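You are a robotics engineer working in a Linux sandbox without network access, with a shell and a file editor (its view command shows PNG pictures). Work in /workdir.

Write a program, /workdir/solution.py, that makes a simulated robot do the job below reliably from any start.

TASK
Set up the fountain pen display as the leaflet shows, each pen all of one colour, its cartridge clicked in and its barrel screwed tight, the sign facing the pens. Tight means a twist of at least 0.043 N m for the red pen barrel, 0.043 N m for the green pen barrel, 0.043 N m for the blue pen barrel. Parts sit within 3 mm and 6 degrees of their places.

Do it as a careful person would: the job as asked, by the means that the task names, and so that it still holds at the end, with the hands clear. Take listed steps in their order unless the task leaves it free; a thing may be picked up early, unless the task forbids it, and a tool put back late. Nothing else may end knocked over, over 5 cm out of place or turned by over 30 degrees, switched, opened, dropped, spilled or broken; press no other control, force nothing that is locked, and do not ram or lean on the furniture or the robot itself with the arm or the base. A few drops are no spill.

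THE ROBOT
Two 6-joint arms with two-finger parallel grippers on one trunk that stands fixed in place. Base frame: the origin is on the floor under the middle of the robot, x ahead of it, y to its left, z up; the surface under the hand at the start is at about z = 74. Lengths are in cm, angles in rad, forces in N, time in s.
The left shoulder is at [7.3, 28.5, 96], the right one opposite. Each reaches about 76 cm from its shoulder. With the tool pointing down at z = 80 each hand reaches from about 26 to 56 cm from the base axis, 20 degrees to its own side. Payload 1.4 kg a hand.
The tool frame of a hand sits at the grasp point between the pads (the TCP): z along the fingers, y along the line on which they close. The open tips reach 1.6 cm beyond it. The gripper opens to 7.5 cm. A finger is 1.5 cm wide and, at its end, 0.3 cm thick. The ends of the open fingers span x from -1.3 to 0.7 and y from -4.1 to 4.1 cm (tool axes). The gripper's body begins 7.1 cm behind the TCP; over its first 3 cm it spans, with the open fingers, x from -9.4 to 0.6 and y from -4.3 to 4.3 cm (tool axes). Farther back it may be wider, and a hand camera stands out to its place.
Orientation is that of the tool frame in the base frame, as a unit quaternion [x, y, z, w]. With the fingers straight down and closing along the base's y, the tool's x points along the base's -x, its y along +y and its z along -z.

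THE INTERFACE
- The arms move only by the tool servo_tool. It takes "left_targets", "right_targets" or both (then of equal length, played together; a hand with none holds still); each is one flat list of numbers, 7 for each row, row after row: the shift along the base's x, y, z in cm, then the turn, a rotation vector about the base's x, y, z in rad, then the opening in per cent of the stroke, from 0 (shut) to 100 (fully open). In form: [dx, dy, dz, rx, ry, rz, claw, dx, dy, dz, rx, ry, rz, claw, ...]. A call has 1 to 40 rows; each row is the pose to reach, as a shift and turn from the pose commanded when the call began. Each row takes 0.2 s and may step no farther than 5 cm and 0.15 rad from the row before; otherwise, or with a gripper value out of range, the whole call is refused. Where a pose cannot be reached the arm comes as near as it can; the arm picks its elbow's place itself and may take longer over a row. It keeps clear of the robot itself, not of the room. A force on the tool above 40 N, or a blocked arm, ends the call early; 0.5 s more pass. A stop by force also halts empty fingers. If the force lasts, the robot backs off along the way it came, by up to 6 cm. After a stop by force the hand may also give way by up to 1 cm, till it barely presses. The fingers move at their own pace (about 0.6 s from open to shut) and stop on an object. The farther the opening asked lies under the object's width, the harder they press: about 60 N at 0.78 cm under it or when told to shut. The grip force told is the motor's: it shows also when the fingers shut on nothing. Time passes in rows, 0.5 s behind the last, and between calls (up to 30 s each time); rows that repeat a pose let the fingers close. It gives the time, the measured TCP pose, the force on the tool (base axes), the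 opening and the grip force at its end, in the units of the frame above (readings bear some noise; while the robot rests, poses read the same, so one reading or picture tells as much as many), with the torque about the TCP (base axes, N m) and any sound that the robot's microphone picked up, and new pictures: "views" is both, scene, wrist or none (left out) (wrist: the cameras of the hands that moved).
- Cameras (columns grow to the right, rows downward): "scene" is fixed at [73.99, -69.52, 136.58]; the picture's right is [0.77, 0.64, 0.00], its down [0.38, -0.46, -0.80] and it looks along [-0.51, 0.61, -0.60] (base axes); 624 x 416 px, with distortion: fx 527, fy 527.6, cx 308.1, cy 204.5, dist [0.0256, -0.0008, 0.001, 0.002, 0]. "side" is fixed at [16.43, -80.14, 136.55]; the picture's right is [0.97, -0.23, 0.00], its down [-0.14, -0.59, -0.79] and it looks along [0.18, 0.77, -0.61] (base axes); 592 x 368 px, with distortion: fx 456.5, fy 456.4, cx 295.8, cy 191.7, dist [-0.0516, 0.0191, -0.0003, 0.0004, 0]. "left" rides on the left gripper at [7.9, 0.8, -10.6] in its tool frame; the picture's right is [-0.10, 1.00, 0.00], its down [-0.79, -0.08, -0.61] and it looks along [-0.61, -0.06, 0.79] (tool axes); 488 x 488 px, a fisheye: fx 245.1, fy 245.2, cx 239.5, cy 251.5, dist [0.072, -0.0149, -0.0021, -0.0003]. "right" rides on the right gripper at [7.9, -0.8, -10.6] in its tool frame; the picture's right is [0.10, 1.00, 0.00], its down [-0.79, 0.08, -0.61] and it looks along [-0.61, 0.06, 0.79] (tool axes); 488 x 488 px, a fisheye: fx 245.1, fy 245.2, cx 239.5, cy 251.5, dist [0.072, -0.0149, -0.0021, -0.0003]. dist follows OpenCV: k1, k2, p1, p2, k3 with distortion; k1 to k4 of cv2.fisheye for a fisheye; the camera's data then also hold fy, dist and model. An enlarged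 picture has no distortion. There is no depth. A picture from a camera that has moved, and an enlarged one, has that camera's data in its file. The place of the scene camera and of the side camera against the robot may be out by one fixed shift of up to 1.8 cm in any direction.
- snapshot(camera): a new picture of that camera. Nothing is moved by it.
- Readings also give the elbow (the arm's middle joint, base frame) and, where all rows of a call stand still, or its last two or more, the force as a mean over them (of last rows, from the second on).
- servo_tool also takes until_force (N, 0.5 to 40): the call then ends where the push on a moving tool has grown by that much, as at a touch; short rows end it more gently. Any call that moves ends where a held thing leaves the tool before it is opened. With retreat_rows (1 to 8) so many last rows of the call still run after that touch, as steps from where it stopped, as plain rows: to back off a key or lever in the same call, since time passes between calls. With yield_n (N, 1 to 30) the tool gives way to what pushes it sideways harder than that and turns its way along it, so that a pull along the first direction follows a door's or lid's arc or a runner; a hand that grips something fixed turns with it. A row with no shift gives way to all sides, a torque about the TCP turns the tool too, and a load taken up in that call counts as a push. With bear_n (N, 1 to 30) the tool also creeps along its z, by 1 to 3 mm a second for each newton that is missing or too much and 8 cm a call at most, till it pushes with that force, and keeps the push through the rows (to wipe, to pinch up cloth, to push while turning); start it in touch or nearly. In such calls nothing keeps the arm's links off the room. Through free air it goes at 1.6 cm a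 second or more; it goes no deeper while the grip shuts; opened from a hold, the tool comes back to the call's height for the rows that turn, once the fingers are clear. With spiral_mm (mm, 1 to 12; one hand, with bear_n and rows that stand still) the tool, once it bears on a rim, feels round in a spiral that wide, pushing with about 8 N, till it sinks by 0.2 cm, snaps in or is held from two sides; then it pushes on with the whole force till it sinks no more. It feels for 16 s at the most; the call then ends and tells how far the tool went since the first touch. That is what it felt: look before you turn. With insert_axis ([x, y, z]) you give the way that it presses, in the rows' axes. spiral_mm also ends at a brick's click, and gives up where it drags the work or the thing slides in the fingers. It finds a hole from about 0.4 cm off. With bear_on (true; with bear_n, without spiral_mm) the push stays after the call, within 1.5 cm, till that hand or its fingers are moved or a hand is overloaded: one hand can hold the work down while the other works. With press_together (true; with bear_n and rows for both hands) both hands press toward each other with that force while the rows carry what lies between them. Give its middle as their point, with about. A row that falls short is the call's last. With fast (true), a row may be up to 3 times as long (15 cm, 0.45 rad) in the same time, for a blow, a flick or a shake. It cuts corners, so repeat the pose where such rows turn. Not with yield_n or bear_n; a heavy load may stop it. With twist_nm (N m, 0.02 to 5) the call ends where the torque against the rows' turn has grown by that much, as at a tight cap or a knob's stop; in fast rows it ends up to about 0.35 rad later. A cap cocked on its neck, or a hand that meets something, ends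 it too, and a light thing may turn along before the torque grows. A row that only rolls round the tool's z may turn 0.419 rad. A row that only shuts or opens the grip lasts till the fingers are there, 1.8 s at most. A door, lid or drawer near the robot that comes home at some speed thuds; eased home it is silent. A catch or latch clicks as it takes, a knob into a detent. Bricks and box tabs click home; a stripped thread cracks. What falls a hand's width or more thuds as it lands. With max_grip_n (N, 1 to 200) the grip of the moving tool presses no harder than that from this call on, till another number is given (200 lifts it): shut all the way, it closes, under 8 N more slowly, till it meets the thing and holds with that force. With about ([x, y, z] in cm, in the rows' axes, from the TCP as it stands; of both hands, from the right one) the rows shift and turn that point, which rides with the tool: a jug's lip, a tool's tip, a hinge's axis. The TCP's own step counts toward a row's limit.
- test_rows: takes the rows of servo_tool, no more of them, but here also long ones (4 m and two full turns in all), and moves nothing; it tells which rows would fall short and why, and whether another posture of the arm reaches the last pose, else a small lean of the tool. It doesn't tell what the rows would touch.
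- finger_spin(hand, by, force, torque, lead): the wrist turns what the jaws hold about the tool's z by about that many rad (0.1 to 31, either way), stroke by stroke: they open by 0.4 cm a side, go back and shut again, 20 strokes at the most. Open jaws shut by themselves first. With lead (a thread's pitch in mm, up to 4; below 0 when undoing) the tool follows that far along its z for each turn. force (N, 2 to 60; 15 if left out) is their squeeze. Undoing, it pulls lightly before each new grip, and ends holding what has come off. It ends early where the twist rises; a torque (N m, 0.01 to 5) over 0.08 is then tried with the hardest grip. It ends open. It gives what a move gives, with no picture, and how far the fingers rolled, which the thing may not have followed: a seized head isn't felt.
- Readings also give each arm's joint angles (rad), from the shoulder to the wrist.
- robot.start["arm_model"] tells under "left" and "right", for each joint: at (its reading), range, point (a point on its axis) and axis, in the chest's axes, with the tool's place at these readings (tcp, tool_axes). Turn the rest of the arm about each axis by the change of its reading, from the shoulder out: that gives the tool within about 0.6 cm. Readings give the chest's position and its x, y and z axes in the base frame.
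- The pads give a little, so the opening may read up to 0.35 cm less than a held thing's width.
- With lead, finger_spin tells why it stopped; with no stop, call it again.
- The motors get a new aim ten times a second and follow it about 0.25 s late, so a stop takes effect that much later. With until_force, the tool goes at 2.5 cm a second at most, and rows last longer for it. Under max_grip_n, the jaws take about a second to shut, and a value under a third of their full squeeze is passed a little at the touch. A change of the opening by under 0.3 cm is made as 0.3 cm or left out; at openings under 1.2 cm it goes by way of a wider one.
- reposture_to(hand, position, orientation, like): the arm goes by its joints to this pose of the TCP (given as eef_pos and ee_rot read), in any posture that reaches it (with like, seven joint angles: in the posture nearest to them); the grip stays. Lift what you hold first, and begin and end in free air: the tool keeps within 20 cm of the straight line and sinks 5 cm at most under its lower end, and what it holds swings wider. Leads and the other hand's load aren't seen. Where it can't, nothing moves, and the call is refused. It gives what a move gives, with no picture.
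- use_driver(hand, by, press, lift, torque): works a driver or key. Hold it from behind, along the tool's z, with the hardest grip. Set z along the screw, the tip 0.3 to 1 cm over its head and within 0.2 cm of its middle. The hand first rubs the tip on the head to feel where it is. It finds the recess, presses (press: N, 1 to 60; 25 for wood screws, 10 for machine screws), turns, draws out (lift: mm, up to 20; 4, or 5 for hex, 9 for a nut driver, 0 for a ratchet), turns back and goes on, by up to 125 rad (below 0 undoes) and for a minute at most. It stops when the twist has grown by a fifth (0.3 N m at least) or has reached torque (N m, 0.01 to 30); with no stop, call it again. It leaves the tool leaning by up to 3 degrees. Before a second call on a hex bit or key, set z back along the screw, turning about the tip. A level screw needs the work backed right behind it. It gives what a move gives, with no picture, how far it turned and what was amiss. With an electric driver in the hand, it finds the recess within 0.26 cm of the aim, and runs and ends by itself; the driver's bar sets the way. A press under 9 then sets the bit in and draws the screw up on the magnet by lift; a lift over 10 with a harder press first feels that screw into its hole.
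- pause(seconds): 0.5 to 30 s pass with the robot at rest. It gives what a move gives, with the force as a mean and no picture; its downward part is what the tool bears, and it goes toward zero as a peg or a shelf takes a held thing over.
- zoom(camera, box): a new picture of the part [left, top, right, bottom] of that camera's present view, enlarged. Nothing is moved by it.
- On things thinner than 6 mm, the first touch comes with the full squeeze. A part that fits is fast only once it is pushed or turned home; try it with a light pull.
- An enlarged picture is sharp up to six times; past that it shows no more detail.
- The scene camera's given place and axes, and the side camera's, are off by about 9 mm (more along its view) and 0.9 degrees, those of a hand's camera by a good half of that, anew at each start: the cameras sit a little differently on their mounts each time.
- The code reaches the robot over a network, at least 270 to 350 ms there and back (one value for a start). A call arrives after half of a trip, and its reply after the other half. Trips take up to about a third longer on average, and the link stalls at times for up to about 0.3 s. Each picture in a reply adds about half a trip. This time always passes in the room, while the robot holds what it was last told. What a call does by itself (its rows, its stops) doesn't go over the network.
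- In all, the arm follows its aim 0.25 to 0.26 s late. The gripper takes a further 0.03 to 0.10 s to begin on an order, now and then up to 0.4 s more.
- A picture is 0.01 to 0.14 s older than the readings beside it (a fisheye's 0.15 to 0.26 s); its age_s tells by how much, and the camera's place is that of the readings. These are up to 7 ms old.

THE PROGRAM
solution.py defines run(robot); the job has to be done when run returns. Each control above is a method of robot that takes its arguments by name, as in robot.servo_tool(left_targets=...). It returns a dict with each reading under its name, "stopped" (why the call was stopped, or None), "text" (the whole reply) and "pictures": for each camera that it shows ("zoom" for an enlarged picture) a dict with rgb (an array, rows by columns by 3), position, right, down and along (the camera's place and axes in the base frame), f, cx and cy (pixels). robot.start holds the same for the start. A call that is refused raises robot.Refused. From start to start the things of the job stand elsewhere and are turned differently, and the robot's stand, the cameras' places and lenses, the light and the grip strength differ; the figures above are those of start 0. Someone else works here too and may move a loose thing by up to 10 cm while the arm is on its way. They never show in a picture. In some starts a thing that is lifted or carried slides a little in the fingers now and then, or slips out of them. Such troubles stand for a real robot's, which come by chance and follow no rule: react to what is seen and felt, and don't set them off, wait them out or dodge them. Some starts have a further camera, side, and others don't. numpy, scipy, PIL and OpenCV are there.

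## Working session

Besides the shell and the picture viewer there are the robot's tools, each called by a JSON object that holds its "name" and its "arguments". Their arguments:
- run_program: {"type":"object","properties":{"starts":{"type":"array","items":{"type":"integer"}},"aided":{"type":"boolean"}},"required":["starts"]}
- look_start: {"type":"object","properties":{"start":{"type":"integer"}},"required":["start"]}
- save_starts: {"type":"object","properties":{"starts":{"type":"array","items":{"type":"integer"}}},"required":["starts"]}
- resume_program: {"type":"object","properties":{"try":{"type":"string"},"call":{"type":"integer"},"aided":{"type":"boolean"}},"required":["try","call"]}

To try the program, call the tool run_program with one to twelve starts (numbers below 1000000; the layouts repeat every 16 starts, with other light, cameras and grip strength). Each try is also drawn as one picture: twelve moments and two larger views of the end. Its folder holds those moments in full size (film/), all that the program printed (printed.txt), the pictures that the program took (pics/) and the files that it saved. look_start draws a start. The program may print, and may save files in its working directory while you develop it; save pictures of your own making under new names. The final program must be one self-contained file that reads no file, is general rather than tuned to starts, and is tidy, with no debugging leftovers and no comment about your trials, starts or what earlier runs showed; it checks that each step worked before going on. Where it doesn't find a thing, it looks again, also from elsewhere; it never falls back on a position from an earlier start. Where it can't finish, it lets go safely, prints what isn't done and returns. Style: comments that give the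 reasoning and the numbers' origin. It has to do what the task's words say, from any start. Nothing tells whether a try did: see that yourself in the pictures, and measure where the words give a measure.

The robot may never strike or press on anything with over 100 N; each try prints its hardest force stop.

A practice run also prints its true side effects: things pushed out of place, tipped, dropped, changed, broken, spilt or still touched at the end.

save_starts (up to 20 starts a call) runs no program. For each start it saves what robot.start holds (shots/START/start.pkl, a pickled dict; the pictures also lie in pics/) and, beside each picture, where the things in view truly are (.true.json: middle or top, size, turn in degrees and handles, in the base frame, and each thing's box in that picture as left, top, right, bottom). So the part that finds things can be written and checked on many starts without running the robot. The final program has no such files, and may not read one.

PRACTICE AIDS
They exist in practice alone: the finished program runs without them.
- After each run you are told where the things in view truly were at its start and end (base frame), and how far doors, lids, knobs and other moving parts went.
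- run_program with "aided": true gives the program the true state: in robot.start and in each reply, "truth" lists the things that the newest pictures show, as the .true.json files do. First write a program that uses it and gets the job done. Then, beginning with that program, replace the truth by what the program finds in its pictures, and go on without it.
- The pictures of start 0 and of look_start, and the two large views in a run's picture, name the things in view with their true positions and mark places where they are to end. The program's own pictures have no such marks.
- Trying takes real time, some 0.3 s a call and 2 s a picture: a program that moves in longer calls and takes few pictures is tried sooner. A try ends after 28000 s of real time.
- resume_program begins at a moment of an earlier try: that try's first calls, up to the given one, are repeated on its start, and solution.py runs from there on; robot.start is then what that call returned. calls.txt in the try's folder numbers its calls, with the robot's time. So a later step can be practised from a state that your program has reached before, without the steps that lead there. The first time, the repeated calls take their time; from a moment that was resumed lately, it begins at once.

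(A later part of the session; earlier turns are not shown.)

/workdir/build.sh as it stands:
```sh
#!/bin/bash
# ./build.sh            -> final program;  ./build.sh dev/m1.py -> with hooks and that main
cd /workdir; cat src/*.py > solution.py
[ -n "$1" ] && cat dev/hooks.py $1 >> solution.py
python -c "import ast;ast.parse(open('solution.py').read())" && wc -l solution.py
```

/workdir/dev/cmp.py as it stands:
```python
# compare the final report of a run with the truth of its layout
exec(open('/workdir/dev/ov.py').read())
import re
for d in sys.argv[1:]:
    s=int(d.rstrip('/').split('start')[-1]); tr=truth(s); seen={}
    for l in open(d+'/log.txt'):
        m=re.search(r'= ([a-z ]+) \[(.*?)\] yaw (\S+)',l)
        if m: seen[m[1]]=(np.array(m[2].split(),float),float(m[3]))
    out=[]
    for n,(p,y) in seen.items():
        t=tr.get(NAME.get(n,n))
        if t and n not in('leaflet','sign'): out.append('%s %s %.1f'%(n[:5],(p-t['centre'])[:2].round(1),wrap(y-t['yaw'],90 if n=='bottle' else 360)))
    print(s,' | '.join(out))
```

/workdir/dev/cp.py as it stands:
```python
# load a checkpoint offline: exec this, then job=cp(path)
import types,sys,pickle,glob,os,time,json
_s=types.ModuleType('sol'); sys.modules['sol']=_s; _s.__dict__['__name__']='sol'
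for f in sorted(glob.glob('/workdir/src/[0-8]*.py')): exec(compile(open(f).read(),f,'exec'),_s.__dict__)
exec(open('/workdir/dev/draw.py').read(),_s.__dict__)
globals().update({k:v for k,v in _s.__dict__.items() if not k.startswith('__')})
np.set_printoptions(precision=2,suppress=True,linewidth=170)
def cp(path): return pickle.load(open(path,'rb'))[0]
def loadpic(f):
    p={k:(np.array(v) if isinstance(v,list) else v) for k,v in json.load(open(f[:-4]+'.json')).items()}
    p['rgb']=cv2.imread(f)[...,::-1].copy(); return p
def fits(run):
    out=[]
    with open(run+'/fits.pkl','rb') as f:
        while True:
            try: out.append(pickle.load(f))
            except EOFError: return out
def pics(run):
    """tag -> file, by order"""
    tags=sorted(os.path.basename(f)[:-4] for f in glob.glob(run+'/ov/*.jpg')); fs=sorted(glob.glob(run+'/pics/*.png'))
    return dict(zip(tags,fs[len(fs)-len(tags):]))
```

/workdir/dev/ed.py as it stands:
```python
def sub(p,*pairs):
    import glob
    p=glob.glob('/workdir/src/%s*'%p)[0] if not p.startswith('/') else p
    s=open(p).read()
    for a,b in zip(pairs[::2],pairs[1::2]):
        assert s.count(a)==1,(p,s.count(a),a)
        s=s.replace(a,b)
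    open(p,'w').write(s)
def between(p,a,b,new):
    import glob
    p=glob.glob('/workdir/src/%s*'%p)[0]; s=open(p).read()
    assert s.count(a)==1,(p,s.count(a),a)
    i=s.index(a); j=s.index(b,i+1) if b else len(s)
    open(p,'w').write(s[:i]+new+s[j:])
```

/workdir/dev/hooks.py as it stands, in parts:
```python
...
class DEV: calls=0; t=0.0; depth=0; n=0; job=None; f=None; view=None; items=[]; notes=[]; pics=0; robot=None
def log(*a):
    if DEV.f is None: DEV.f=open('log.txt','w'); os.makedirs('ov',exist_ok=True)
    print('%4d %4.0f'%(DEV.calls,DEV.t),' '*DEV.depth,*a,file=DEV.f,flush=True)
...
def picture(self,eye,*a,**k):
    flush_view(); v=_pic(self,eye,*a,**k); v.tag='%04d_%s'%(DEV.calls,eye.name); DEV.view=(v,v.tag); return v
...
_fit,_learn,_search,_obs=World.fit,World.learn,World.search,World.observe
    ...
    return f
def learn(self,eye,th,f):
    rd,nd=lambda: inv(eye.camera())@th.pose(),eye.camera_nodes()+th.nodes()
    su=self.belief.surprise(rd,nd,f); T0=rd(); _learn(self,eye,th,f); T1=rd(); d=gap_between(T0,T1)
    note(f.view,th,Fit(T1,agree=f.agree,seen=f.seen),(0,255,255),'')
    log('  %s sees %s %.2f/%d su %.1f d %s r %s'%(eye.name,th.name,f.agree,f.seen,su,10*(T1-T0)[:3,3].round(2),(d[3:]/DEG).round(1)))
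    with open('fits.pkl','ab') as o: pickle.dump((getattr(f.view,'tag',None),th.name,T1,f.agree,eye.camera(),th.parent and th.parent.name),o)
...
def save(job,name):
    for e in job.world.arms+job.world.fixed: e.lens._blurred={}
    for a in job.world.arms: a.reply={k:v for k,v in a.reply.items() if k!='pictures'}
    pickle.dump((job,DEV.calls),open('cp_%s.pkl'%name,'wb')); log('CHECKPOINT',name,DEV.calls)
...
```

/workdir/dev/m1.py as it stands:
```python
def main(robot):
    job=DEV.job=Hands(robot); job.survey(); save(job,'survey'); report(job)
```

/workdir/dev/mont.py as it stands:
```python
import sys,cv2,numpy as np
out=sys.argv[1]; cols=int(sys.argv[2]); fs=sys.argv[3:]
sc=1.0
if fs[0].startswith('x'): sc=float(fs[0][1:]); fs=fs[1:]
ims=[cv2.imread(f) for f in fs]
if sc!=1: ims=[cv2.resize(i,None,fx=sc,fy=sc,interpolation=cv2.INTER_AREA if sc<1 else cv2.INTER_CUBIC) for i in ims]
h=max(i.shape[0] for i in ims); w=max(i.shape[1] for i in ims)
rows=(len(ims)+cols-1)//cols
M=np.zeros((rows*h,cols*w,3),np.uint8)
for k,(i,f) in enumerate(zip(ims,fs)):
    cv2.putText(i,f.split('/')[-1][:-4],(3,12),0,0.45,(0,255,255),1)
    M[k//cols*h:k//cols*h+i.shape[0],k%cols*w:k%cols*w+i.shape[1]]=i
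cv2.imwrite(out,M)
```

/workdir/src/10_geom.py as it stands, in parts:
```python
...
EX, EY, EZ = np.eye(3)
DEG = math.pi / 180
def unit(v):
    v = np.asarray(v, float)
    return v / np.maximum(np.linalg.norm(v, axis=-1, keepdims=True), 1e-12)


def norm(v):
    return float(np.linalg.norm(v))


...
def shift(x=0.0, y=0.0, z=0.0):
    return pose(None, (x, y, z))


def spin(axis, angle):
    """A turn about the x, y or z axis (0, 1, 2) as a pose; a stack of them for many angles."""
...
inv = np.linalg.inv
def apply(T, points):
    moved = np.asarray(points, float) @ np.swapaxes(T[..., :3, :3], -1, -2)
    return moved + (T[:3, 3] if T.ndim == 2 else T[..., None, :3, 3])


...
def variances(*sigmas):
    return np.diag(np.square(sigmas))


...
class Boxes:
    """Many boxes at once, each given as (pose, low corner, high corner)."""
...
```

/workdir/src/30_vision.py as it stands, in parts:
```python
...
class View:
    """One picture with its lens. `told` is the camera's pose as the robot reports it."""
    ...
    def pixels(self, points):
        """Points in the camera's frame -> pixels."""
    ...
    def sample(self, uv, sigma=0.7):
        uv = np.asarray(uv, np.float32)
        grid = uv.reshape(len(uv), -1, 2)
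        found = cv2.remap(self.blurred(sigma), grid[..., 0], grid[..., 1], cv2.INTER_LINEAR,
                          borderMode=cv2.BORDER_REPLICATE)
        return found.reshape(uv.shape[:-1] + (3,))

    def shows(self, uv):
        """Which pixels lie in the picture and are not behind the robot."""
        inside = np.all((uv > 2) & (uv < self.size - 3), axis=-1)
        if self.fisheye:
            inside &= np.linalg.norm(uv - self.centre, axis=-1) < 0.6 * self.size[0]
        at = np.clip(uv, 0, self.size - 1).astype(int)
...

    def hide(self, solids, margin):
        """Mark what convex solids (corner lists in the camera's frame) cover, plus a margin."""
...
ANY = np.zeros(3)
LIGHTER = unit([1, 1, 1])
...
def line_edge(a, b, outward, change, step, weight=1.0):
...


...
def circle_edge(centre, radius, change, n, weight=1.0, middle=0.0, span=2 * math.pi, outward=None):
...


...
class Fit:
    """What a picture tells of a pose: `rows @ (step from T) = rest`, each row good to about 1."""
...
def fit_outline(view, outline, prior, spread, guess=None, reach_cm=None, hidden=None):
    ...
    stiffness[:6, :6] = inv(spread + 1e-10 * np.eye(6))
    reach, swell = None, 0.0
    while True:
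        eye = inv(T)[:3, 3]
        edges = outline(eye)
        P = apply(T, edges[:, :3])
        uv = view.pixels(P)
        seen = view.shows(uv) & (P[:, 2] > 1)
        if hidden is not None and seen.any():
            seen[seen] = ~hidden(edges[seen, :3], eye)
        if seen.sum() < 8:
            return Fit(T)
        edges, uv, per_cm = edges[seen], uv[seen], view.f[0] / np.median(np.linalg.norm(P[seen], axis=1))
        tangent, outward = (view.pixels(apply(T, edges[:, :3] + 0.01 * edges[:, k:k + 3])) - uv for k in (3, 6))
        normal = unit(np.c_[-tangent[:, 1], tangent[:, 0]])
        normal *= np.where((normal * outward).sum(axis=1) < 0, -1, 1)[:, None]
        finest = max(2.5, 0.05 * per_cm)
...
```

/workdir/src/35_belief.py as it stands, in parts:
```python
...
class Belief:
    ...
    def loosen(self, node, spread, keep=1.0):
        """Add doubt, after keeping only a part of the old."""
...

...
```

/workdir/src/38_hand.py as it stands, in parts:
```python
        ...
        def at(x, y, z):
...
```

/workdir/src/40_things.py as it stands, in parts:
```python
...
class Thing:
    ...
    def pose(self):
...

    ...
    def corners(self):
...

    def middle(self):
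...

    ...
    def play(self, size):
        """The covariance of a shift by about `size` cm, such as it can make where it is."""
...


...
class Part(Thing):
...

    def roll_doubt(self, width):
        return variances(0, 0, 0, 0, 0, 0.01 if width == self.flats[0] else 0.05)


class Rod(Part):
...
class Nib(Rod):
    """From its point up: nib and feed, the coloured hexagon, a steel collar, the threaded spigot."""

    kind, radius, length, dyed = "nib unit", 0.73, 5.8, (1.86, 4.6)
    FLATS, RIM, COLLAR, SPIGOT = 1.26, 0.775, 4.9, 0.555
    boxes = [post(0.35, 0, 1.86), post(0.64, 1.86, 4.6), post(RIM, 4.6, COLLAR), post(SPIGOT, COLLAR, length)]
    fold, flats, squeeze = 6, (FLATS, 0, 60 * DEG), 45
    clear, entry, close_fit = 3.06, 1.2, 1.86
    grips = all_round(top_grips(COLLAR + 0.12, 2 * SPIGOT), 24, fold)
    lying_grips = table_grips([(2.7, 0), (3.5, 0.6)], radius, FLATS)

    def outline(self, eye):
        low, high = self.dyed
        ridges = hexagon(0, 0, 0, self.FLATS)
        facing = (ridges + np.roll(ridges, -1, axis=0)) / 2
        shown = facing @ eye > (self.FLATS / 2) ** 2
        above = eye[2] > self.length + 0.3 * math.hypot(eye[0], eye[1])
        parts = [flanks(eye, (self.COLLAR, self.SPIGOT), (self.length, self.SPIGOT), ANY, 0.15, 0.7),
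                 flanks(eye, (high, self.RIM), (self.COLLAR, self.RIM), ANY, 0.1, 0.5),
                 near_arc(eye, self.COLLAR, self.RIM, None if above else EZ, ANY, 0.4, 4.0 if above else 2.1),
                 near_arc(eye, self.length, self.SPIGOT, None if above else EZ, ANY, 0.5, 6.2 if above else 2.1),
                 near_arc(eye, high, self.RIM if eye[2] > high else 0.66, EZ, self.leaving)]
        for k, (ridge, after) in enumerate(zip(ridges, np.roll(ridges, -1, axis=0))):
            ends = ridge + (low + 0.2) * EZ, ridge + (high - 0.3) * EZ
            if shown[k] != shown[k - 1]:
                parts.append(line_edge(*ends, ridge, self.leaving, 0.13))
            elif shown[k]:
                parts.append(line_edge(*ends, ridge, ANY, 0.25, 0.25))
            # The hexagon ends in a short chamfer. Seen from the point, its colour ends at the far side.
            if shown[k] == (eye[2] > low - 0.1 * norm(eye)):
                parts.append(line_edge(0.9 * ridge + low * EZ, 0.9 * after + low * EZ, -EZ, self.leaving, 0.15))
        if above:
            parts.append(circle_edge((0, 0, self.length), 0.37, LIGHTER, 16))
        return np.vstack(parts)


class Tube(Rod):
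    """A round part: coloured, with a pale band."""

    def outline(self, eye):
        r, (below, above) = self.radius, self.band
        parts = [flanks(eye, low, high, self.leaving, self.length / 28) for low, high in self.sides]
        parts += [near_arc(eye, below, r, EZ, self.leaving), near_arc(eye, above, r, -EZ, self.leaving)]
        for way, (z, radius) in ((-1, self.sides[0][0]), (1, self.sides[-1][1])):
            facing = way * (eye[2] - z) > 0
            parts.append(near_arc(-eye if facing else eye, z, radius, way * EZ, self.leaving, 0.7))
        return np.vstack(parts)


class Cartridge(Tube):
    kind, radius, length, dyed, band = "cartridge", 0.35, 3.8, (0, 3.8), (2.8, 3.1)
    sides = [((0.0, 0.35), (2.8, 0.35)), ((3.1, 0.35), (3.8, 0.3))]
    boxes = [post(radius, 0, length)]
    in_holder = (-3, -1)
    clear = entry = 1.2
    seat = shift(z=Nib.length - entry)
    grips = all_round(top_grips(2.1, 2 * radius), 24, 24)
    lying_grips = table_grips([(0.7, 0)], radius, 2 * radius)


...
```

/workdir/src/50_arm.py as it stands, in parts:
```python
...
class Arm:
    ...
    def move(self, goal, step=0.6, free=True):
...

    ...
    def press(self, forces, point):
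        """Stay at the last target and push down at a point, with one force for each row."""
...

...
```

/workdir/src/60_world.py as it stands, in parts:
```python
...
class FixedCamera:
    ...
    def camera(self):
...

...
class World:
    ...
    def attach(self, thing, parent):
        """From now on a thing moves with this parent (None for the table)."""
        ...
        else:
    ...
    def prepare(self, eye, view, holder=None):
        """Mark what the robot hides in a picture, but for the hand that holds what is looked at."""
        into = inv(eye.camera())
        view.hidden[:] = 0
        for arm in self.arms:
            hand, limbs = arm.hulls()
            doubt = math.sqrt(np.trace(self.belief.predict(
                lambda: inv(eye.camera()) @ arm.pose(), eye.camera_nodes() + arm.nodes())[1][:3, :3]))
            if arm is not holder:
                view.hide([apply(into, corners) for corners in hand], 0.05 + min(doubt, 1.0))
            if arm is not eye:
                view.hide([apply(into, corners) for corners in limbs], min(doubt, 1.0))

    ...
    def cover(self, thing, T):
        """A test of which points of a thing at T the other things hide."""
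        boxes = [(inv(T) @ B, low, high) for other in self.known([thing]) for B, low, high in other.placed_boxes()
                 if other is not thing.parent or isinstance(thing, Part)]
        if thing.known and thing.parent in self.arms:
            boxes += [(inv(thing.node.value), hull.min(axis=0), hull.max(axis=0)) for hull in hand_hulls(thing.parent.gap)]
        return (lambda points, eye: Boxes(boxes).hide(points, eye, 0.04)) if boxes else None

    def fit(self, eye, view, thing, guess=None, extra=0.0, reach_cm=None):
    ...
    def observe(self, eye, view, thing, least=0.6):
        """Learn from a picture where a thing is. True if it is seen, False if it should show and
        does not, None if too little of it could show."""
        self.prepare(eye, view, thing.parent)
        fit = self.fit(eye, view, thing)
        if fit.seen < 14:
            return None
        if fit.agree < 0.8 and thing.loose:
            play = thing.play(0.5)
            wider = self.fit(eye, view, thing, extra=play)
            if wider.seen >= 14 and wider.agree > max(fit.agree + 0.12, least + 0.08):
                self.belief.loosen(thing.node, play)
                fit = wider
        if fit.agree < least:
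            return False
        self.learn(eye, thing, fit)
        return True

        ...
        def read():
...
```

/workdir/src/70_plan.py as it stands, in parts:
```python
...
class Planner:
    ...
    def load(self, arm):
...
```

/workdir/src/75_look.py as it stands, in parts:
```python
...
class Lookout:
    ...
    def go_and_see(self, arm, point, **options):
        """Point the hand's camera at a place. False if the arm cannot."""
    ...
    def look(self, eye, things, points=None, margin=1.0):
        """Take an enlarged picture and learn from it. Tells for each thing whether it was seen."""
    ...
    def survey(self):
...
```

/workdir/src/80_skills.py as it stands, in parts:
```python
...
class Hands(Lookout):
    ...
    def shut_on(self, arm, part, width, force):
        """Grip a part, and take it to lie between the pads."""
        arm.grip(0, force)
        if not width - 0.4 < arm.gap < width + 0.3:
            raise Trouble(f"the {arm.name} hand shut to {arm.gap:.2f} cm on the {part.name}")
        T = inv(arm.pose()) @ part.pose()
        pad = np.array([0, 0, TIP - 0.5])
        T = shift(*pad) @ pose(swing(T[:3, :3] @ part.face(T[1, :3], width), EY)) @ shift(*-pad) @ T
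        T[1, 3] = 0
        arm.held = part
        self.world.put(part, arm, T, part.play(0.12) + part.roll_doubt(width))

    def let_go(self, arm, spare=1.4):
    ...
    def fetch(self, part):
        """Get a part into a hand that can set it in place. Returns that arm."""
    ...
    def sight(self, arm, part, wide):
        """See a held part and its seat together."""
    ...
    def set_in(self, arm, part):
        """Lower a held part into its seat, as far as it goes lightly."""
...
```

View /workdir/dev/a.png

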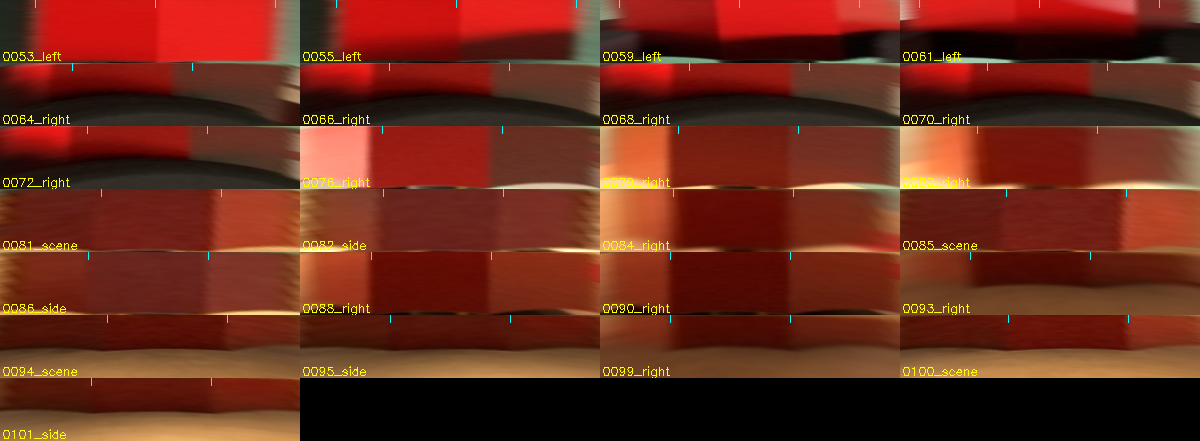

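```bash
cd /workdir && python - <<'EOF'
exec(open('/workdir/dev/ed.py').read())
sub('40','''            ends = ridge + (low + 0.2) * EZ, ridge + (high - 0.3) * EZ
            if shown[k] != shown[k - 1]:
                parts.append(line_edge(*ends, ridge, self.leaving, 0.13))
            elif shown[k]:
                parts.append(line_edge(*ends, ridge, ANY, 0.25, 0.25))
''','''            if shown[k] != shown[k - 1]:
                parts.append(line_edge(ridge + (low + 0.2) * EZ, ridge + (high - 0.3) * EZ, ridge, self.leaving, 0.13))
''','''            parts.append(circle_edge((0, 0, self.length), 0.37, LIGHTER, 16))
        return np.vstack(parts)
''','''            parts.append(circle_edge((0, 0, self.length), 0.37, LIGHTER, 16))
        return np.vstack(parts)

    def roll_in(self, view, T, hidden):
        """By how much it is turned about its axis against T, in the camera's frame, or None.

        The outline hardly tells, but the hexagon's faces differ in shade.
        """
        eye = inv(T)[:3, 3]
        degrees = round(math.atan2(eye[1], eye[0]) / DEG) + np.arange(-52, 53)
        z, angle = np.meshgrid(np.linspace(self.dyed[0] + 0.2, self.dyed[1] - 0.3, 16), degrees * DEG)
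        points = np.stack([self.radius * np.cos(angle), self.radius * np.sin(angle), z], -1)
        uv = view.pixels(apply(T, points))
        seen = view.shows(uv) & ~hidden(points.reshape(-1, 3), eye).reshape(z.shape)
        level, score = np.log(view.sample(uv, 1.0) + 14), np.zeros(60)
        for k in range(3, len(degrees) - 3):
            both = seen[k - 3] & seen[k + 3]
            if both.sum() >= 4:
                step = np.median((level[k + 3] - level[k - 3])[both], axis=0)
                score[degrees[k] % 60] += math.tanh(norm(step) / 0.4)
        best = int(score.argmax())
        score = np.roll(score, 30 - best)
        if score[30] < 0.06 + 1.6 * np.delete(score, np.arange(22, 39)).max():
            return None
        peak = np.maximum(score[24:37] - score[30] / 2, 0)
        return (best - 30 + np.average(np.arange(-6, 7), weights=peak)) * DEG
''','''    def roll_doubt(self, width):
        return variances(0, 0, 0, 0, 0, 0.01 if width == self.flats[0] else 0.05)

''','')
sub('80','part.play(0.12) + part.roll_doubt(width))','part.play(0.12) + variances(0, 0, 0, 0, 0, 0.07))')
sub('60','''            if arm is not holder:
''','''            if arm is eye or arm is not holder:
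''','''        """Mark what the robot hides in a picture, but for the hand that holds what is looked at."""''',
'''        """Mark what the robot hides in a picture. The hand that holds what is looked at may well
        be behind it, and is left to cover()."""''','''        return (lambda points, eye: Boxes(boxes).hide(points, eye, 0.04)) if boxes else None
''','''        return lambda points, eye: Boxes(boxes).hide(points, eye, 0.04) if boxes else np.zeros(len(points), bool)
''','''        if fit.agree < least:
            return False
        self.learn(eye, thing, fit)
''','''        if isinstance(thing, Nib) and fit.agree > 0.5:
            roll = thing.roll_in(view, fit.T, self.cover(thing, thing.pose()))
            if roll is not None:
                self.belief.loosen(thing.node, variances(0, 0, 0, 0, 0, roll / 2))
                self.learn(eye, thing, Fit(fit.T, np.eye(6)[5:] / 0.02, np.array([roll / 0.02])))
                fit = self.fit(eye, view, thing, fit.T @ spin(2, roll))
        if fit.agree < least:
            return False
        self.learn(eye, thing, fit)
''')
sub('30','''        if hidden is not None and seen.any():''','''        if hidden and seen.any():''')
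sub('/workdir/dev/hooks.py','''def learn(self,eye,th,f):
''','''def learn(self,eye,th,f):
    if len(f.rows)==1: log('  %s roll %.1f'%(eye.name,f.rest[0]*0.02/DEG)); return _learn(self,eye,th,f)
''')
EOF
cat > /tmp/a.py <<'EOF'
exec(open('/workdir/dev/cp.py').read())
run='runs/014_start0'; P=pics(run); ims=[]
for tag,name,T,ag,cam,par in fits(run):
    if 'nib unit' not in name: continue
    v=View(loadpic(P[tag])); t0=time.time(); r=Nib('red').roll_in(v,T,lambda p,e:np.zeros(len(p),bool)); print(tag,r and round(r/DEG,1),end='; ')
print(time.time()-t0)
EOF
python /tmp/a.py
```

```text
0053_left 1.1; 0055_left None; 0059_left -11.3; 0061_left -12.2; 0064_right -9.0; 0066_right -8.6; 0068_right -8.9; 0070_right -8.8; 0072_right -8.7; 0076_right -7.1; 0079_right -5.3; 0080_right None; 0081_scene -4.3; 0082_side -3.3; 0084_right -2.1; 0085_scene -2.7; 0086_side -1.5; 0088_right -1.4; 0090_right -1.1; 0093_right -0.2; 0094_scene -0.8; 0095_side None; 0099_right 0.7; 0100_scene -0.7; 0101_side 1.5; 0.003528118133544922
```

```bash
cd /workdir && python - <<'EOF'
exec(open('/workdir/dev/ed.py').read())
sub('40','''    fold, flats, squeeze = 6, (FLATS, 0, 60 * DEG), 45
    clear, entry, close_fit = 3.06, 1.2, 1.86''','''    fold, squeeze = 6, 45
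    clear, entry, close_fit = 3.1, 1.24, 1.86''')
sub('80','variances(0, 0, 0, 0, 0, 0.07))','variances(0, 0, 0, 0, 0, 0.1))')
EOF
cat > dev/m2.py <<'EOF'
def main(robot):
    job=DEV.job=load('/workdir/runs/014_start0/cp_nib1.pkl',robot)
    w=job.world
    nib=w.nibs['red']; c=w.cartridges['red']
    arm=job.fetch(c); save(job,'fetched')
    job.look(w.fixed[0],[c]); job.look(w.fixed[1],[c])
    job.set_in(arm,c); save(job,'in')
    for f in (2,4,6,8,10,13,16,19,22):
        arm.press([f,f],c.pose()[:3,3]); log('F',f,(inv(nib.pose())@c.pose())[:3,3],arm.reply[arm.name+'_wrist_force'],arm.gap)
        if 'click' in arm.reply['text']: log(arm.reply['text']); break
    arm.press(np.linspace(f,0,8),c.pose()[:3,3])
    w.belief.loosen(c.node,c.play(0.2)); job.sight(arm,c,True)
    log('rel',inv(nib.pose())@c.pose())
    w.attach(c,nib); job.let_go(arm); arm.move(shift(z=3)@arm.pose(),0.5)
    job.sight(arm,c,True)
    log('rel',inv(nib.pose())@c.pose()); save(job,'c1')
EOF
./build.sh dev/m2.py
```

```text
2187 solution.py
```

{"name": "resume_program", "arguments": {"try": "014_start0", "call": 101}}

```text
start 0: the program ran to its end; ended at 203 s after 2 calls; force stops 0; side effects: none; picture: runs/015_start0/film.png
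truly, at the start (base frame, cm): wooden pen stand middle [44.3, -6.9, 76.0], turned 69.0 degrees; red nib unit middle [27.9, 26.2, 74.7], turned 131.0 degrees; green nib unit middle [21.9, -2.6, 74.7], turned -111.0 degrees; blue nib unit middle [50.8, 26.6, 74.7], turned -18.0 degrees; header sign middle [43.5, 25.0, 80.6], turned -101.0 degrees; square ink bottle middle [30.3, -7.1, 76.8], turned -156.0 degrees; red ink cartridge middle [29.9, -40.4, 76.9], turned -88.0 degrees; red pen barrel middle [35.7, -35.0, 80.2], turned -88.0 degrees; green ink cartridge middle [29.6, -30.0, 76.9], turned -88.0 degrees; green pen barrel middle [35.6, -29.8, 80.2], turned -88.0 degrees; blue ink cartridge middle [29.7, -35.2, 76.9], turned -88.0 degrees; blue pen barrel middle [35.9, -40.2, 80.2], turned -88.0 degrees; barrel holder middle [32.7, -35.1, 75.8], turned -88.0 degrees; nib holder middle [39.9, 25.7, 75.9], turned -101.0 degrees; fountain pen leaflet middle [68.9, -10.6, 87.3], turned -87.0 degrees
truly, at the end (base frame, cm): wooden pen stand middle [44.3, -6.9, 76.0], turned 69.0 degrees; red nib unit middle [42.8, -16.2, 77.8], turned 8.0 degrees; green nib unit middle [21.9, -2.6, 74.7], turned -111.0 degrees; blue nib unit middle [50.8, 26.6, 74.7], turned -18.0 degrees; header sign middle [43.5, 25.0, 80.6], turned -101.0 degrees; square ink bottle middle [30.3, -7.1, 76.8], turned -156.0 degrees; red ink cartridge middle [29.9, -40.4, 76.9], turned -88.0 degrees; red pen barrel middle [35.7, -35.0, 80.2], turned -88.0 degrees; green ink cartridge middle [29.6, -30.0, 76.9], turned -88.0 degrees; green pen barrel middle [35.6, -29.8, 80.2], turned -88.0 degrees; blue ink cartridge middle [29.7, -35.2, 76.9], turned -88.0 degrees; blue pen barrel middle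 [35.9, -40.2, 80.2], turned -88.0 degrees; barrel holder middle [32.7, -35.1, 75.8], turned -88.0 degrees; nib holder middle [39.9, 25.7, 75.9], turned -101.0 degrees
EXC Trouble('the red cartridge is not where it was')
calls 103 pics 1 t 203 cpu 0
```

```bash
cd /workdir && dev/L 015 | head -8; python dev/mont.py dev/a.png 2 x1 runs/015_start0/ov/*.jpg runs/015_start0/pics/*zoom.png
```

```text
/workdir/runs/015_start0
 101 0 > fetch red cartridge
 101 0 > pick right red cartridge grip(tilt 10 w 0.70 span 0.70 c 0.0) 2.20
 102 203 right 25 rows at [28.8 -40.4 84.6] miss mm [2.3 -1.1 2.5] q [0 -2 -9 5 0 0]
 103 203 right MISSES barrel holder 0.52/27
 103 203 right MISSES red cartridge 0.05/63
 103 203 Traceback (most recent call last):
 try: main(Spy(robot))
```

View /workdir/dev/a.png

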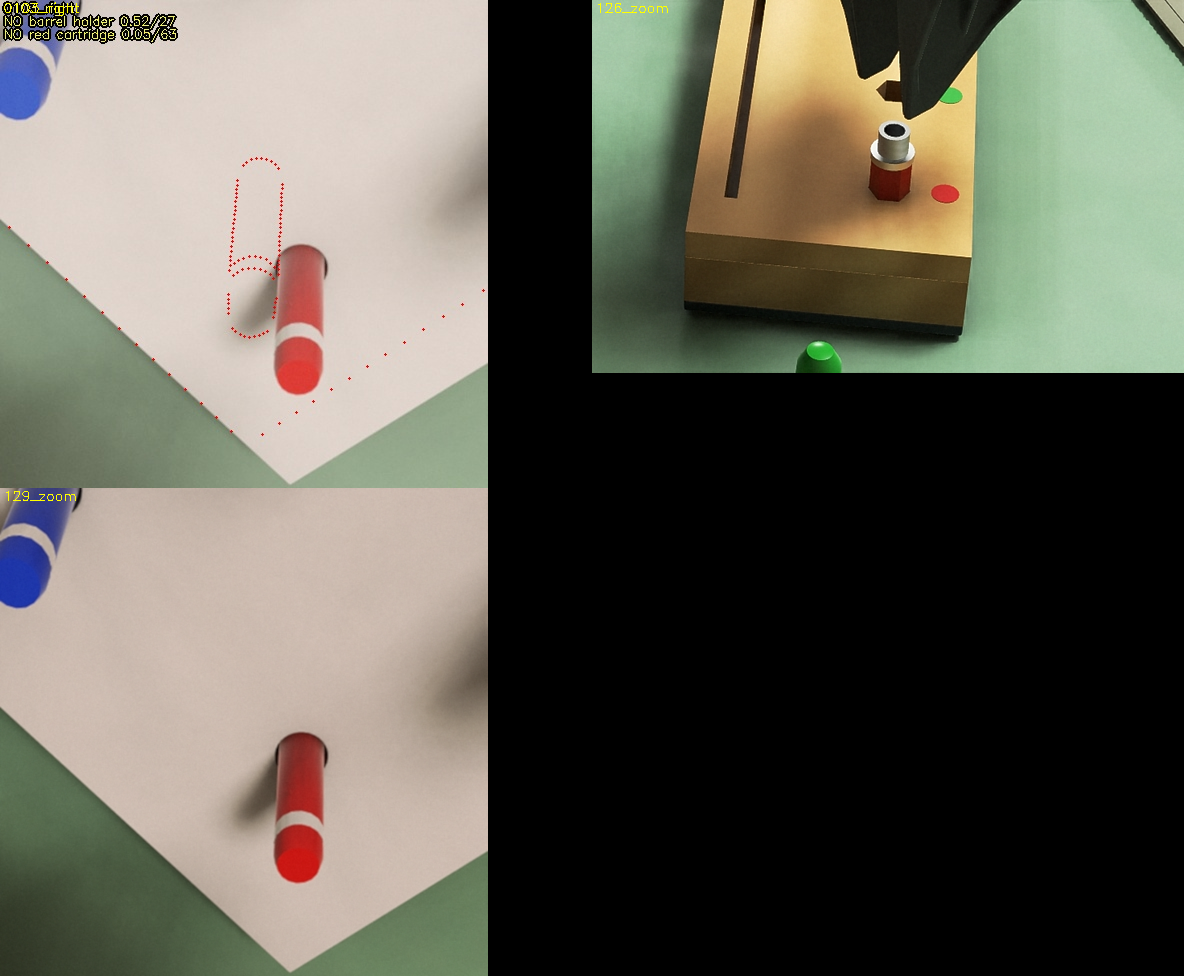

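```bash
cd /workdir && python dev/cmp.py runs/011_start0 runs/015_start0; grep 'barrel holder' runs/011_start0/log.txt | sed 's/  */ /g' | cut -c1-150; grep '= .* offsets\|= barrel\|= stand\|= nib' runs/015_start0/log.txt | cut -c1-200; ls runs/011_start0/ov | tr '\n' ' '
```

```text
0 stand [-0.9 -0.2] -0.8 | nib h [-0.5 -0.1] -0.7 | barre [-1.2 -0. ] -1.1 | bottl [-1.2  0.5] 0.0 | red n [-0.5 -0. ] 1.4 | green [-1.   0.1] -2.4 | blue  [-0.2 -0.1] -1.0
0 stand [-1.  -0.2] -0.8 | nib h [-0.5 -0.1] -0.7 | barre [-1.2 -0. ] -1.1 | bottl [-1.3  0.5] 0.0 | red n [ 13.9 -42.5] 177.0 | green [-1.   0.1] -2.4 | blue  [-0.2 -0.2] -1.0
 0 0 > find [stand,barrel holder,nib holder,leaflet]
 5 8 search scene barrel holder none
 6 8 scene sees barrel holder 0.91/309 su 0.6 d [ 0. -0.2 -0.1] r [-0. 0. -0.]
 10 8 scene sees barrel holder 0.93/223 su 0.5 d [0. 0. 0.1] r [0. 0. 0.]
 12 21 left sees barrel holder 1.00/219 su 1.4 d [ 0.1 -0.6 0.2] r [0.1 0. 0. ]
 13 21 left sees barrel holder 0.99/219 su 1.1 d [ 0.1 -0. 0. ] r [ 0. -0. 0.]
 21 37 left sees barrel holder 1.00/22 su 1.0 d [-0.1 0.4 -0.1] r [-0. -0. 0.]
 24 44 left sees barrel holder 0.98/170 su 1.9 d [-0.8 -0.3 -0.1] r [ 0.1 0. -0.1]
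 25 44 left sees barrel holder 0.97/169 su 1.9 d [0.3 0.4 0.1] r [ 0.1 -0.1 0. ]
 31 66 right MISSES barrel holder 0.73/119
 33 68 right sees barrel holder 0.78/139 su 2.1 d [1.3 4.7 0.5] r [ 0.2 -0. -0.1]
 34 68 right MISSES barrel holder 0.58/178
 51 105 = barrel holder [ 31.51 -35.12 76. ] yaw -89.1 lean 0.0 None
 51 105 = red cartridge [ 28.59 -40.37 76.9 ] yaw -89.1 lean 0.0 barrel holder
 51 105 = green cartridge [ 28.42 -29.97 76.9 ] yaw -89.1 lean 0.0 barrel holder
 51 105 = blue cartridge [ 28.51 -35.17 76.9 ] yaw -89.1 lean 0.0 barrel holder
 51 105 = red barrel [ 34.51 -35.07 80.2 ] yaw -89.1 lean 0.0 barrel holder
 51 105 = green barrel [ 34.42 -29.87 80.2 ] yaw -89.1 lean 0.0 barrel holder
 51 105 = blue barrel [ 34.6 -40.27 80.2 ] yaw -89.1 lean 0.0 barrel holder
 52 112 = barrel holder [ 31.51 -35.12 76. ] yaw -89.1 lean 0.0 None
 52 112 = red cartridge [ 28.59 -40.37 76.9 ] yaw -89.1 lean 0.0 barrel holder
 52 112 = green cartridge [ 28.42 -29.97 76.9 ] yaw -89.1 lean 0.0 barrel holder
 52 112 = blue cartridge [ 28.51 -35.17 76.9 ] yaw -89.1 lean 0.0 barrel holder
 52 112 = red barrel [ 34.51 -35.07 80.2 ] yaw -89.1 lean 0.0 barrel holder
 52 112 = green barrel [ 34.42 -29.87 80.2 ] yaw -89.1 lean 0.0 barrel holder
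 52 112 = blue barrel [ 34.6 -40.27 80.2 ] yaw -89.1 lean 0.0 barrel holder
 103  203    = stand [43.32 -7.06 78.  ] yaw 68.2 lean 0.0 None
 103  203    = nib holder [39.38 25.59 77.8 ] yaw -101.7 lean 0.1 None
 103  203    = barrel holder [ 31.46 -35.12  76.  ] yaw -89.1 lean 0.0 None
 103  203    = left offsets [-1.    0.12  0.07  0.61 -0.42  7.62] sd [0.14 0.31 0.49 0.29 0.11 0.17] sag [ 0.02 -2.37 -0.   -0.53  0.38  0.97]
 103  203    = right offsets [-0.4   1.05 -1.15  3.95  0.47 -0.84] sd [0.15 0.24 0.35 0.19 0.1  0.16] sag [ 0.71 -0.24  0.18  0.17  1.36  0.4 ]
0003_scene.jpg 0004_scene.jpg 0005_scene.jpg 0006_scene.jpg 0007_scene.jpg 0008_scene.jpg 0009_side.jpg 0010_scene.jpg 0012_left.jpg 0013_left.jpg 0015_left.jpg 0017_left.jpg 0019_left.jpg 0021_left.jpg 0022_left.jpg 0024_left.jpg 0025_left.jpg 0028_right.jpg 0029_right.jpg 0031_right.jpg 0033_right.jpg 0034_right.jpg 0037_right.jpg 0038_right.jpg 0040_scene.jpg 0041_scene.jpg 0042_scene.jpg 0043_scene.jpg 0044_scene.jpg 0045_scene.jpg 0046_scene.jpg 0047_scene.jpg 0048_side.jpg 0050_left.jpg 0051_left.jpg 
```

```bash
cd /workdir && sed -n '/calibrate left/,/> find \[bottle/p' runs/011_start0/log.txt | sed 's/  */ /g' | cut -c1-150;  python dev/mont.py dev/a.png 3 x0.9 runs/011_start0/ov/00{13,25,31,33,34,06}*.jpg
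```

```text
 10 8 > calibrate left
 10 8 > go_and_see left [45. -7.6 76. ]
 11 21 left 28 rows at [44.7 -9.1 94. ] miss mm [-0.4 -1.7 3.3] q [-1 -4 -4 0 5 -4]
 12 21 left sees stand 1.00/285 su 2.2 d [-21.5 1.6 -8.6] r [1.3 4.2 6.2]
 12 21 left sees stand 1.00/285 su 0.2 d [ 0. -0. 0.] r [-0. 0. -0.]
 12 21 left sees barrel holder 1.00/219 su 1.4 d [ 0.1 -0.6 0.2] r [0.1 0. 0. ]
 13 21 left sees barrel holder 0.99/219 su 1.1 d [ 0.1 -0. 0. ] r [ 0. -0. 0.]
 13 21 left sees stand 1.00/309 su 1.0 d [ 0. 0.1 -0. ] r [ 0. -0. 0.]
 13 21 > go_and_see left [38.76 25.39 75.9 ]
 14 28 left 18 rows at [39.8 25. 95.2] miss mm [ 0. -0.1 -1.1] q [-3 6 -2 2 -5 -2]
 15 28 left MISSES nib holder 0.32/144
 15 28 > go_and_see left [38.77 25.39 75.9 ]
 16 30 left 2 rows at [39.2 24.2 96.9] miss mm [-2.2 1.3 -2.1] q [ 1 -5 14 -4 -1 -4]
 17 30 left MISSES nib holder 0.28/152
 17 30 > go_and_see left [38.77 25.39 75.9 ]
 18 32 left 3 rows at [40.1 25.9 93.9] miss mm [0.3 0.5 4.2] q [ 2 -11 -3 3 1 6]
 19 32 left MISSES nib holder 0.28/137
 19 32 > go_and_see left [43.5 -7.16 76.01]
 20 37 left 15 rows at [38.7 -9.1 94.7] miss mm [-0. -0.3 -0.4] q [ 1 0 1 0 3 -6]
 21 37 left sees stand 1.00/318 su 1.5 d [-1.4 1.9 2.6] r [-0.9 0.6 -0.1]
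 21 37 left sees nib holder 1.00/69 su 1.1 d [-0.1 0.2 0.2] r [-0. 0. -0.1]
 21 37 left sees barrel holder 1.00/22 su 1.0 d [-0.1 0.4 -0.1] r [-0. -0. 0.]
 22 37 left sees stand 1.00/318 su 1.8 d [0.2 0.1 0.1] r [-0. 0.1 -0. ]
 22 37 > go_and_see left [44.19 -6.83 76.01]
 23 44 left 29 rows at [47.2 4.4 93.9] miss mm [0.8 0.8 0.6] q [ 0 0 -7 3 -10 2]
 24 44 left sees stand 1.00/304 su 2.7 d [-3.7 -3.8 -3.7] r [ 0.7 -0.6 -0.4]
 24 44 left sees barrel holder 0.98/170 su 1.9 d [-0.8 -0.3 -0.1] r [ 0.1 0. -0.1]
 25 44 left sees barrel holder 0.97/169 su 1.9 d [0.3 0.4 0.1] r [ 0.1 -0.1 0. ]
 25 44 left sees stand 0.98/317 su 2.2 d [0.1 0.2 0. ] r [-0.1 -0. -0. ]
 25 44 > calibrate right
 25 44 > go_and_see right [44.02 -6.4 76.01]
 26 53 left 22 rows at [23.1 49.9 98.8] miss mm [ 1. -1. -2.] q [-4 4 4 -3 3 6]
 27 58 right 21 rows at [44.4 -5.7 94. ] miss mm [-1.4 -0.4 -0.7] q [ 1 3 -4 10 2 13]
 28 58 right sees stand 1.00/289 su 1.8 d [ 6.1 10.2 8.1] r [-1.3 -3.2 -0.9]
 28 58 right sees stand 1.00/289 su 0.7 d [-0. -0.1 0.1] r [-0.2 -0.1 0. ]
 28 58 right sees nib holder 1.00/212 su 2.4 d [-0.1 1.3 -1.6] r [-0.2 0.2 0.1]
 29 58 right sees nib holder 1.00/42 su 1.0 d [0.1 0. 0. ] r [ 0. -0. -0.]
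 29 58 right sees stand 1.00/303 su 1.9 d [0.1 0. 0.1] r [-0.1 -0. -0. ]
 29 58 > go_and_see right [ 32.19 -34.8 75. ]
 30 66 right 17 rows at [ 32.8 -34.6 95. ] miss mm [2.2 1. 1.1] q [ 1 -1 -4 -7 -4 -16]
 31 66 right MISSES barrel holder 0.73/119
 31 66 > go_and_see right [ 32.19 -34.8 75. ]
 32 68 right 2 rows at [ 32.4 -33.7 96.4] miss mm [-1.6 0.3 -2. ] q [ 1 -1 9 -2 -1 7]
 33 68 right sees barrel holder 0.78/139 su 2.1 d [1.3 4.7 0.5] r [ 0.2 -0. -0.1]
 34 68 right MISSES barrel holder 0.58/178
 34 68 > go_and_see right [43.45 -6.99 76. ]
 36 80 right 35 rows at [ 44.6 -11. 93.9] miss mm [ 1. -2. 1.9] q [-3 -5 -2 0 6 2]
 37 80 right sees stand 1.00/295 su 2.1 d [ 2.5 -2.8 -1.6] r [-0.1 0.4 -0. ]
 37 80 right sees nib holder 0.97/245 su 2.2 d [ 0.4 -1.3 0.2] r [ 0.1 -0.2 0. ]
 38 80 right sees nib holder 0.96/245 su 1.6 d [ 0.1 -0.1 0. ] r [-0. -0. 0.]
 38 80 right sees stand 1.00/318 su 1.4 d [ 0.1 0.2 -0.1] r [-0.1 -0. -0. ]
 38 80 > find [bottle,red nib unit,green nib unit,blue nib unit]
```

View /workdir/dev/a.png

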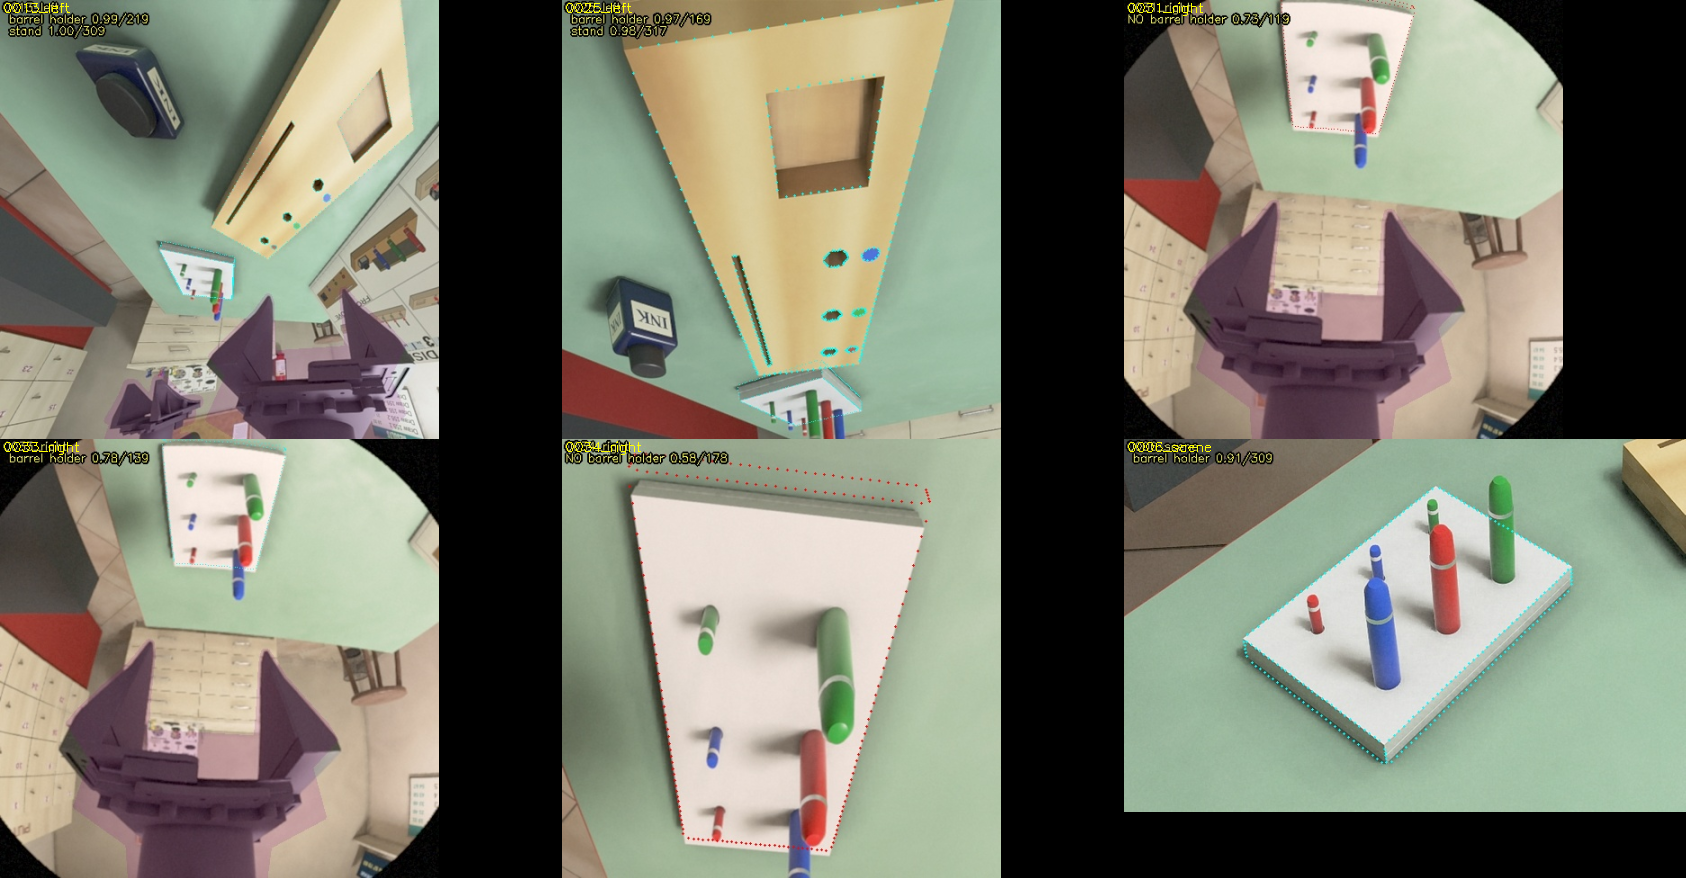

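```bash
cd /workdir && cat > dev/m3.py <<'EOF'
def main(robot):
    job=DEV.job=Hands(robot); w=job.world; job.survey(); out=[]
    for arm in w.arms:
        hs=sorted((w.nib_holder,w.barrel_holder),key=lambda h:norm(h.middle()-arm.chain.base[:3,3]))
        for tgt,n in ((hs[0],8),(w.stand,8),(hs[1],3)):
            sides=[]
            for k in range(n):
                if not job.go_and_see(arm,tgt.middle(),ignore=[tgt],distance=19+3*(k%3),unlike=sides[-4:],lowest=86): continue
                sides.append(unit(tgt.middle()-arm.camera()[:3,3]))
                v=w.picture(arm,tgt.corners(),2.0); v._blurred={}; v.rgb=v.rgb.astype(np.uint8)
                out.append((arm.name,tgt.name,arm.q.copy(),arm.slack.copy(),arm.heading.copy(),inv(arm.camera())@tgt.pose(),v))
                DEV.view=None
    pickle.dump(out,open('views.pkl','wb')); save(job,'end')
EOF
./build.sh dev/m3.py
```

```text
2184 solution.py
```

{"name": "run_program", "arguments": {"starts": [0,13]}}

```text
start 0: the program ran to its end; ended at 317 s after 132 calls; force stops 0; side effects: none; picture: runs/016_start0/film.png
truly, at the start (base frame, cm): wooden pen stand middle [44.3, -6.9, 76.0], turned 69.0 degrees; red nib unit middle [27.9, 26.2, 74.7], turned 131.0 degrees; green nib unit middle [21.9, -2.6, 74.7], turned -111.0 degrees; blue nib unit middle [50.8, 26.6, 74.7], turned -18.0 degrees; header sign middle [43.5, 25.0, 80.6], turned -101.0 degrees; square ink bottle middle [30.3, -7.1, 76.8], turned -156.0 degrees; red ink cartridge middle [29.9, -40.4, 76.9], turned -88.0 degrees; red pen barrel middle [35.7, -35.0, 80.2], turned -88.0 degrees; green ink cartridge middle [29.6, -30.0, 76.9], turned -88.0 degrees; green pen barrel middle [35.6, -29.8, 80.2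], turned -88.0 degrees; blue ink cartridge middle [29.7, -35.2, 76.9], turned -88.0 degrees; blue pen barrel middle [35.9, -40.2, 80.2], turned -88.0 degrees; barrel holder middle [32.7, -35.1, 75.8], turned -88.0 degrees; nib holder middle [39.9, 25.7, 75.9], turned -101.0 degrees; fountain pen leaflet middle [68.9, -10.6, 87.3], turned -87.0 degrees
truly, at the end (base frame, cm): wooden pen stand middle [44.3, -6.9, 76.0], turned 69.0 degrees; red nib unit middle [27.9, 26.2, 74.7], turned 131.0 degrees; green nib unit middle [21.9, -2.6, 74.7], turned -111.0 degrees; blue nib unit middle [50.8, 26.6, 74.7], turned -18.0 degrees; header sign middle [43.5, 25.0, 80.6], turned -101.0 degrees; square ink bottle middle [30.3, -7.1, 76.8], turned -156.0 degrees; red ink cartridge middle [29.9, -40.4, 76.9], turned -88.0 degrees; red pen barrel middle [35.7, -35.0, 80.2], turned -88.0 degrees; green ink cartridge middle [29.6, -30.0, 76.9], turned -88.0 degrees; green pen barrel middle [35.6, -29.8, 80.2], turned -88.0 degrees; blue ink cartridge middle [29.7, -35.2, 76.9], turned -88.0 degrees; blue pen barrel middle [35.9, -40.2, 80.2], turned -88.0 degrees; nib holder middle [39.9, 25.7, 75.9], turned -101.0 degrees
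calls 132 pics 75 t 317 cpu 12

start 13: the program ran to its end; ended at 291 s after 114 calls; force stops 0; side effects: none; picture: runs/016_start13/film.png
truly, at the start (base frame, cm): wooden pen stand middle [57.6, -3.5, 76.0], turned 93.0 degrees; red nib unit middle [45.4, 29.7, 74.7], turned -173.0 degrees; green nib unit middle [59.8, 13.3, 74.7], turned -65.0 degrees; blue nib unit middle [31.7, 27.1, 74.7], turned 165.0 degrees; header sign middle [44.9, 22.3, 80.6], turned -69.0 degrees; square ink bottle middle [40.7, -8.6, 76.8], turned 96.0 degrees; red ink cartridge middle [49.8, -35.3, 76.9], turned -55.0 degrees; red pen barrel middle [51.7, -27.6, 80.2], turned -55.0 degrees; green ink cartridge middle [43.8, -26.8, 76.9], turned -55.0 degrees; green pen barrel middle [48.7, -23.4, 80.2], turned -55.0 degrees; blue ink cartridge middle [46.8, -31.1, 76.9], turned -55.0 degrees; blue pen barrel middle [54.7, -31.9, 80.2], turned -55.0 degrees; nib holder middle [41.4, 21.0, 75.9], turned -69.0 degrees; barrel holder middle [49.2, -29.3, 75.8], turned -55.0 degrees
truly, at the end (base frame, cm): wooden pen stand middle [57.6, -3.5, 76.0], turned 93.0 degrees; red nib unit middle [45.4, 29.7, 74.7], turned -173.0 degrees; green nib unit middle [59.8, 13.3, 74.7], turned -65.0 degrees; blue nib unit middle [31.7, 27.1, 74.7], turned 165.0 degrees; header sign middle [44.9, 22.3, 80.6], turned -69.0 degrees; square ink bottle middle [40.7, -8.6, 76.8], turned 96.0 degrees; red pen barrel middle [51.7, -27.6, 80.2], turned -55.0 degrees; green pen barrel middle [48.7, -23.4, 80.2], turned -55.0 degrees; blue pen barrel middle [54.7, -31.9, 80.2], turned -55.0 degrees; nib holder middle [41.4, 21.0, 75.9], turned -69.0 degrees; fountain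 pen leaflet middle [77.8, -3.0, 87.3], turned -86.0 degrees
calls 114 pics 65 t 290 cpu 8
```

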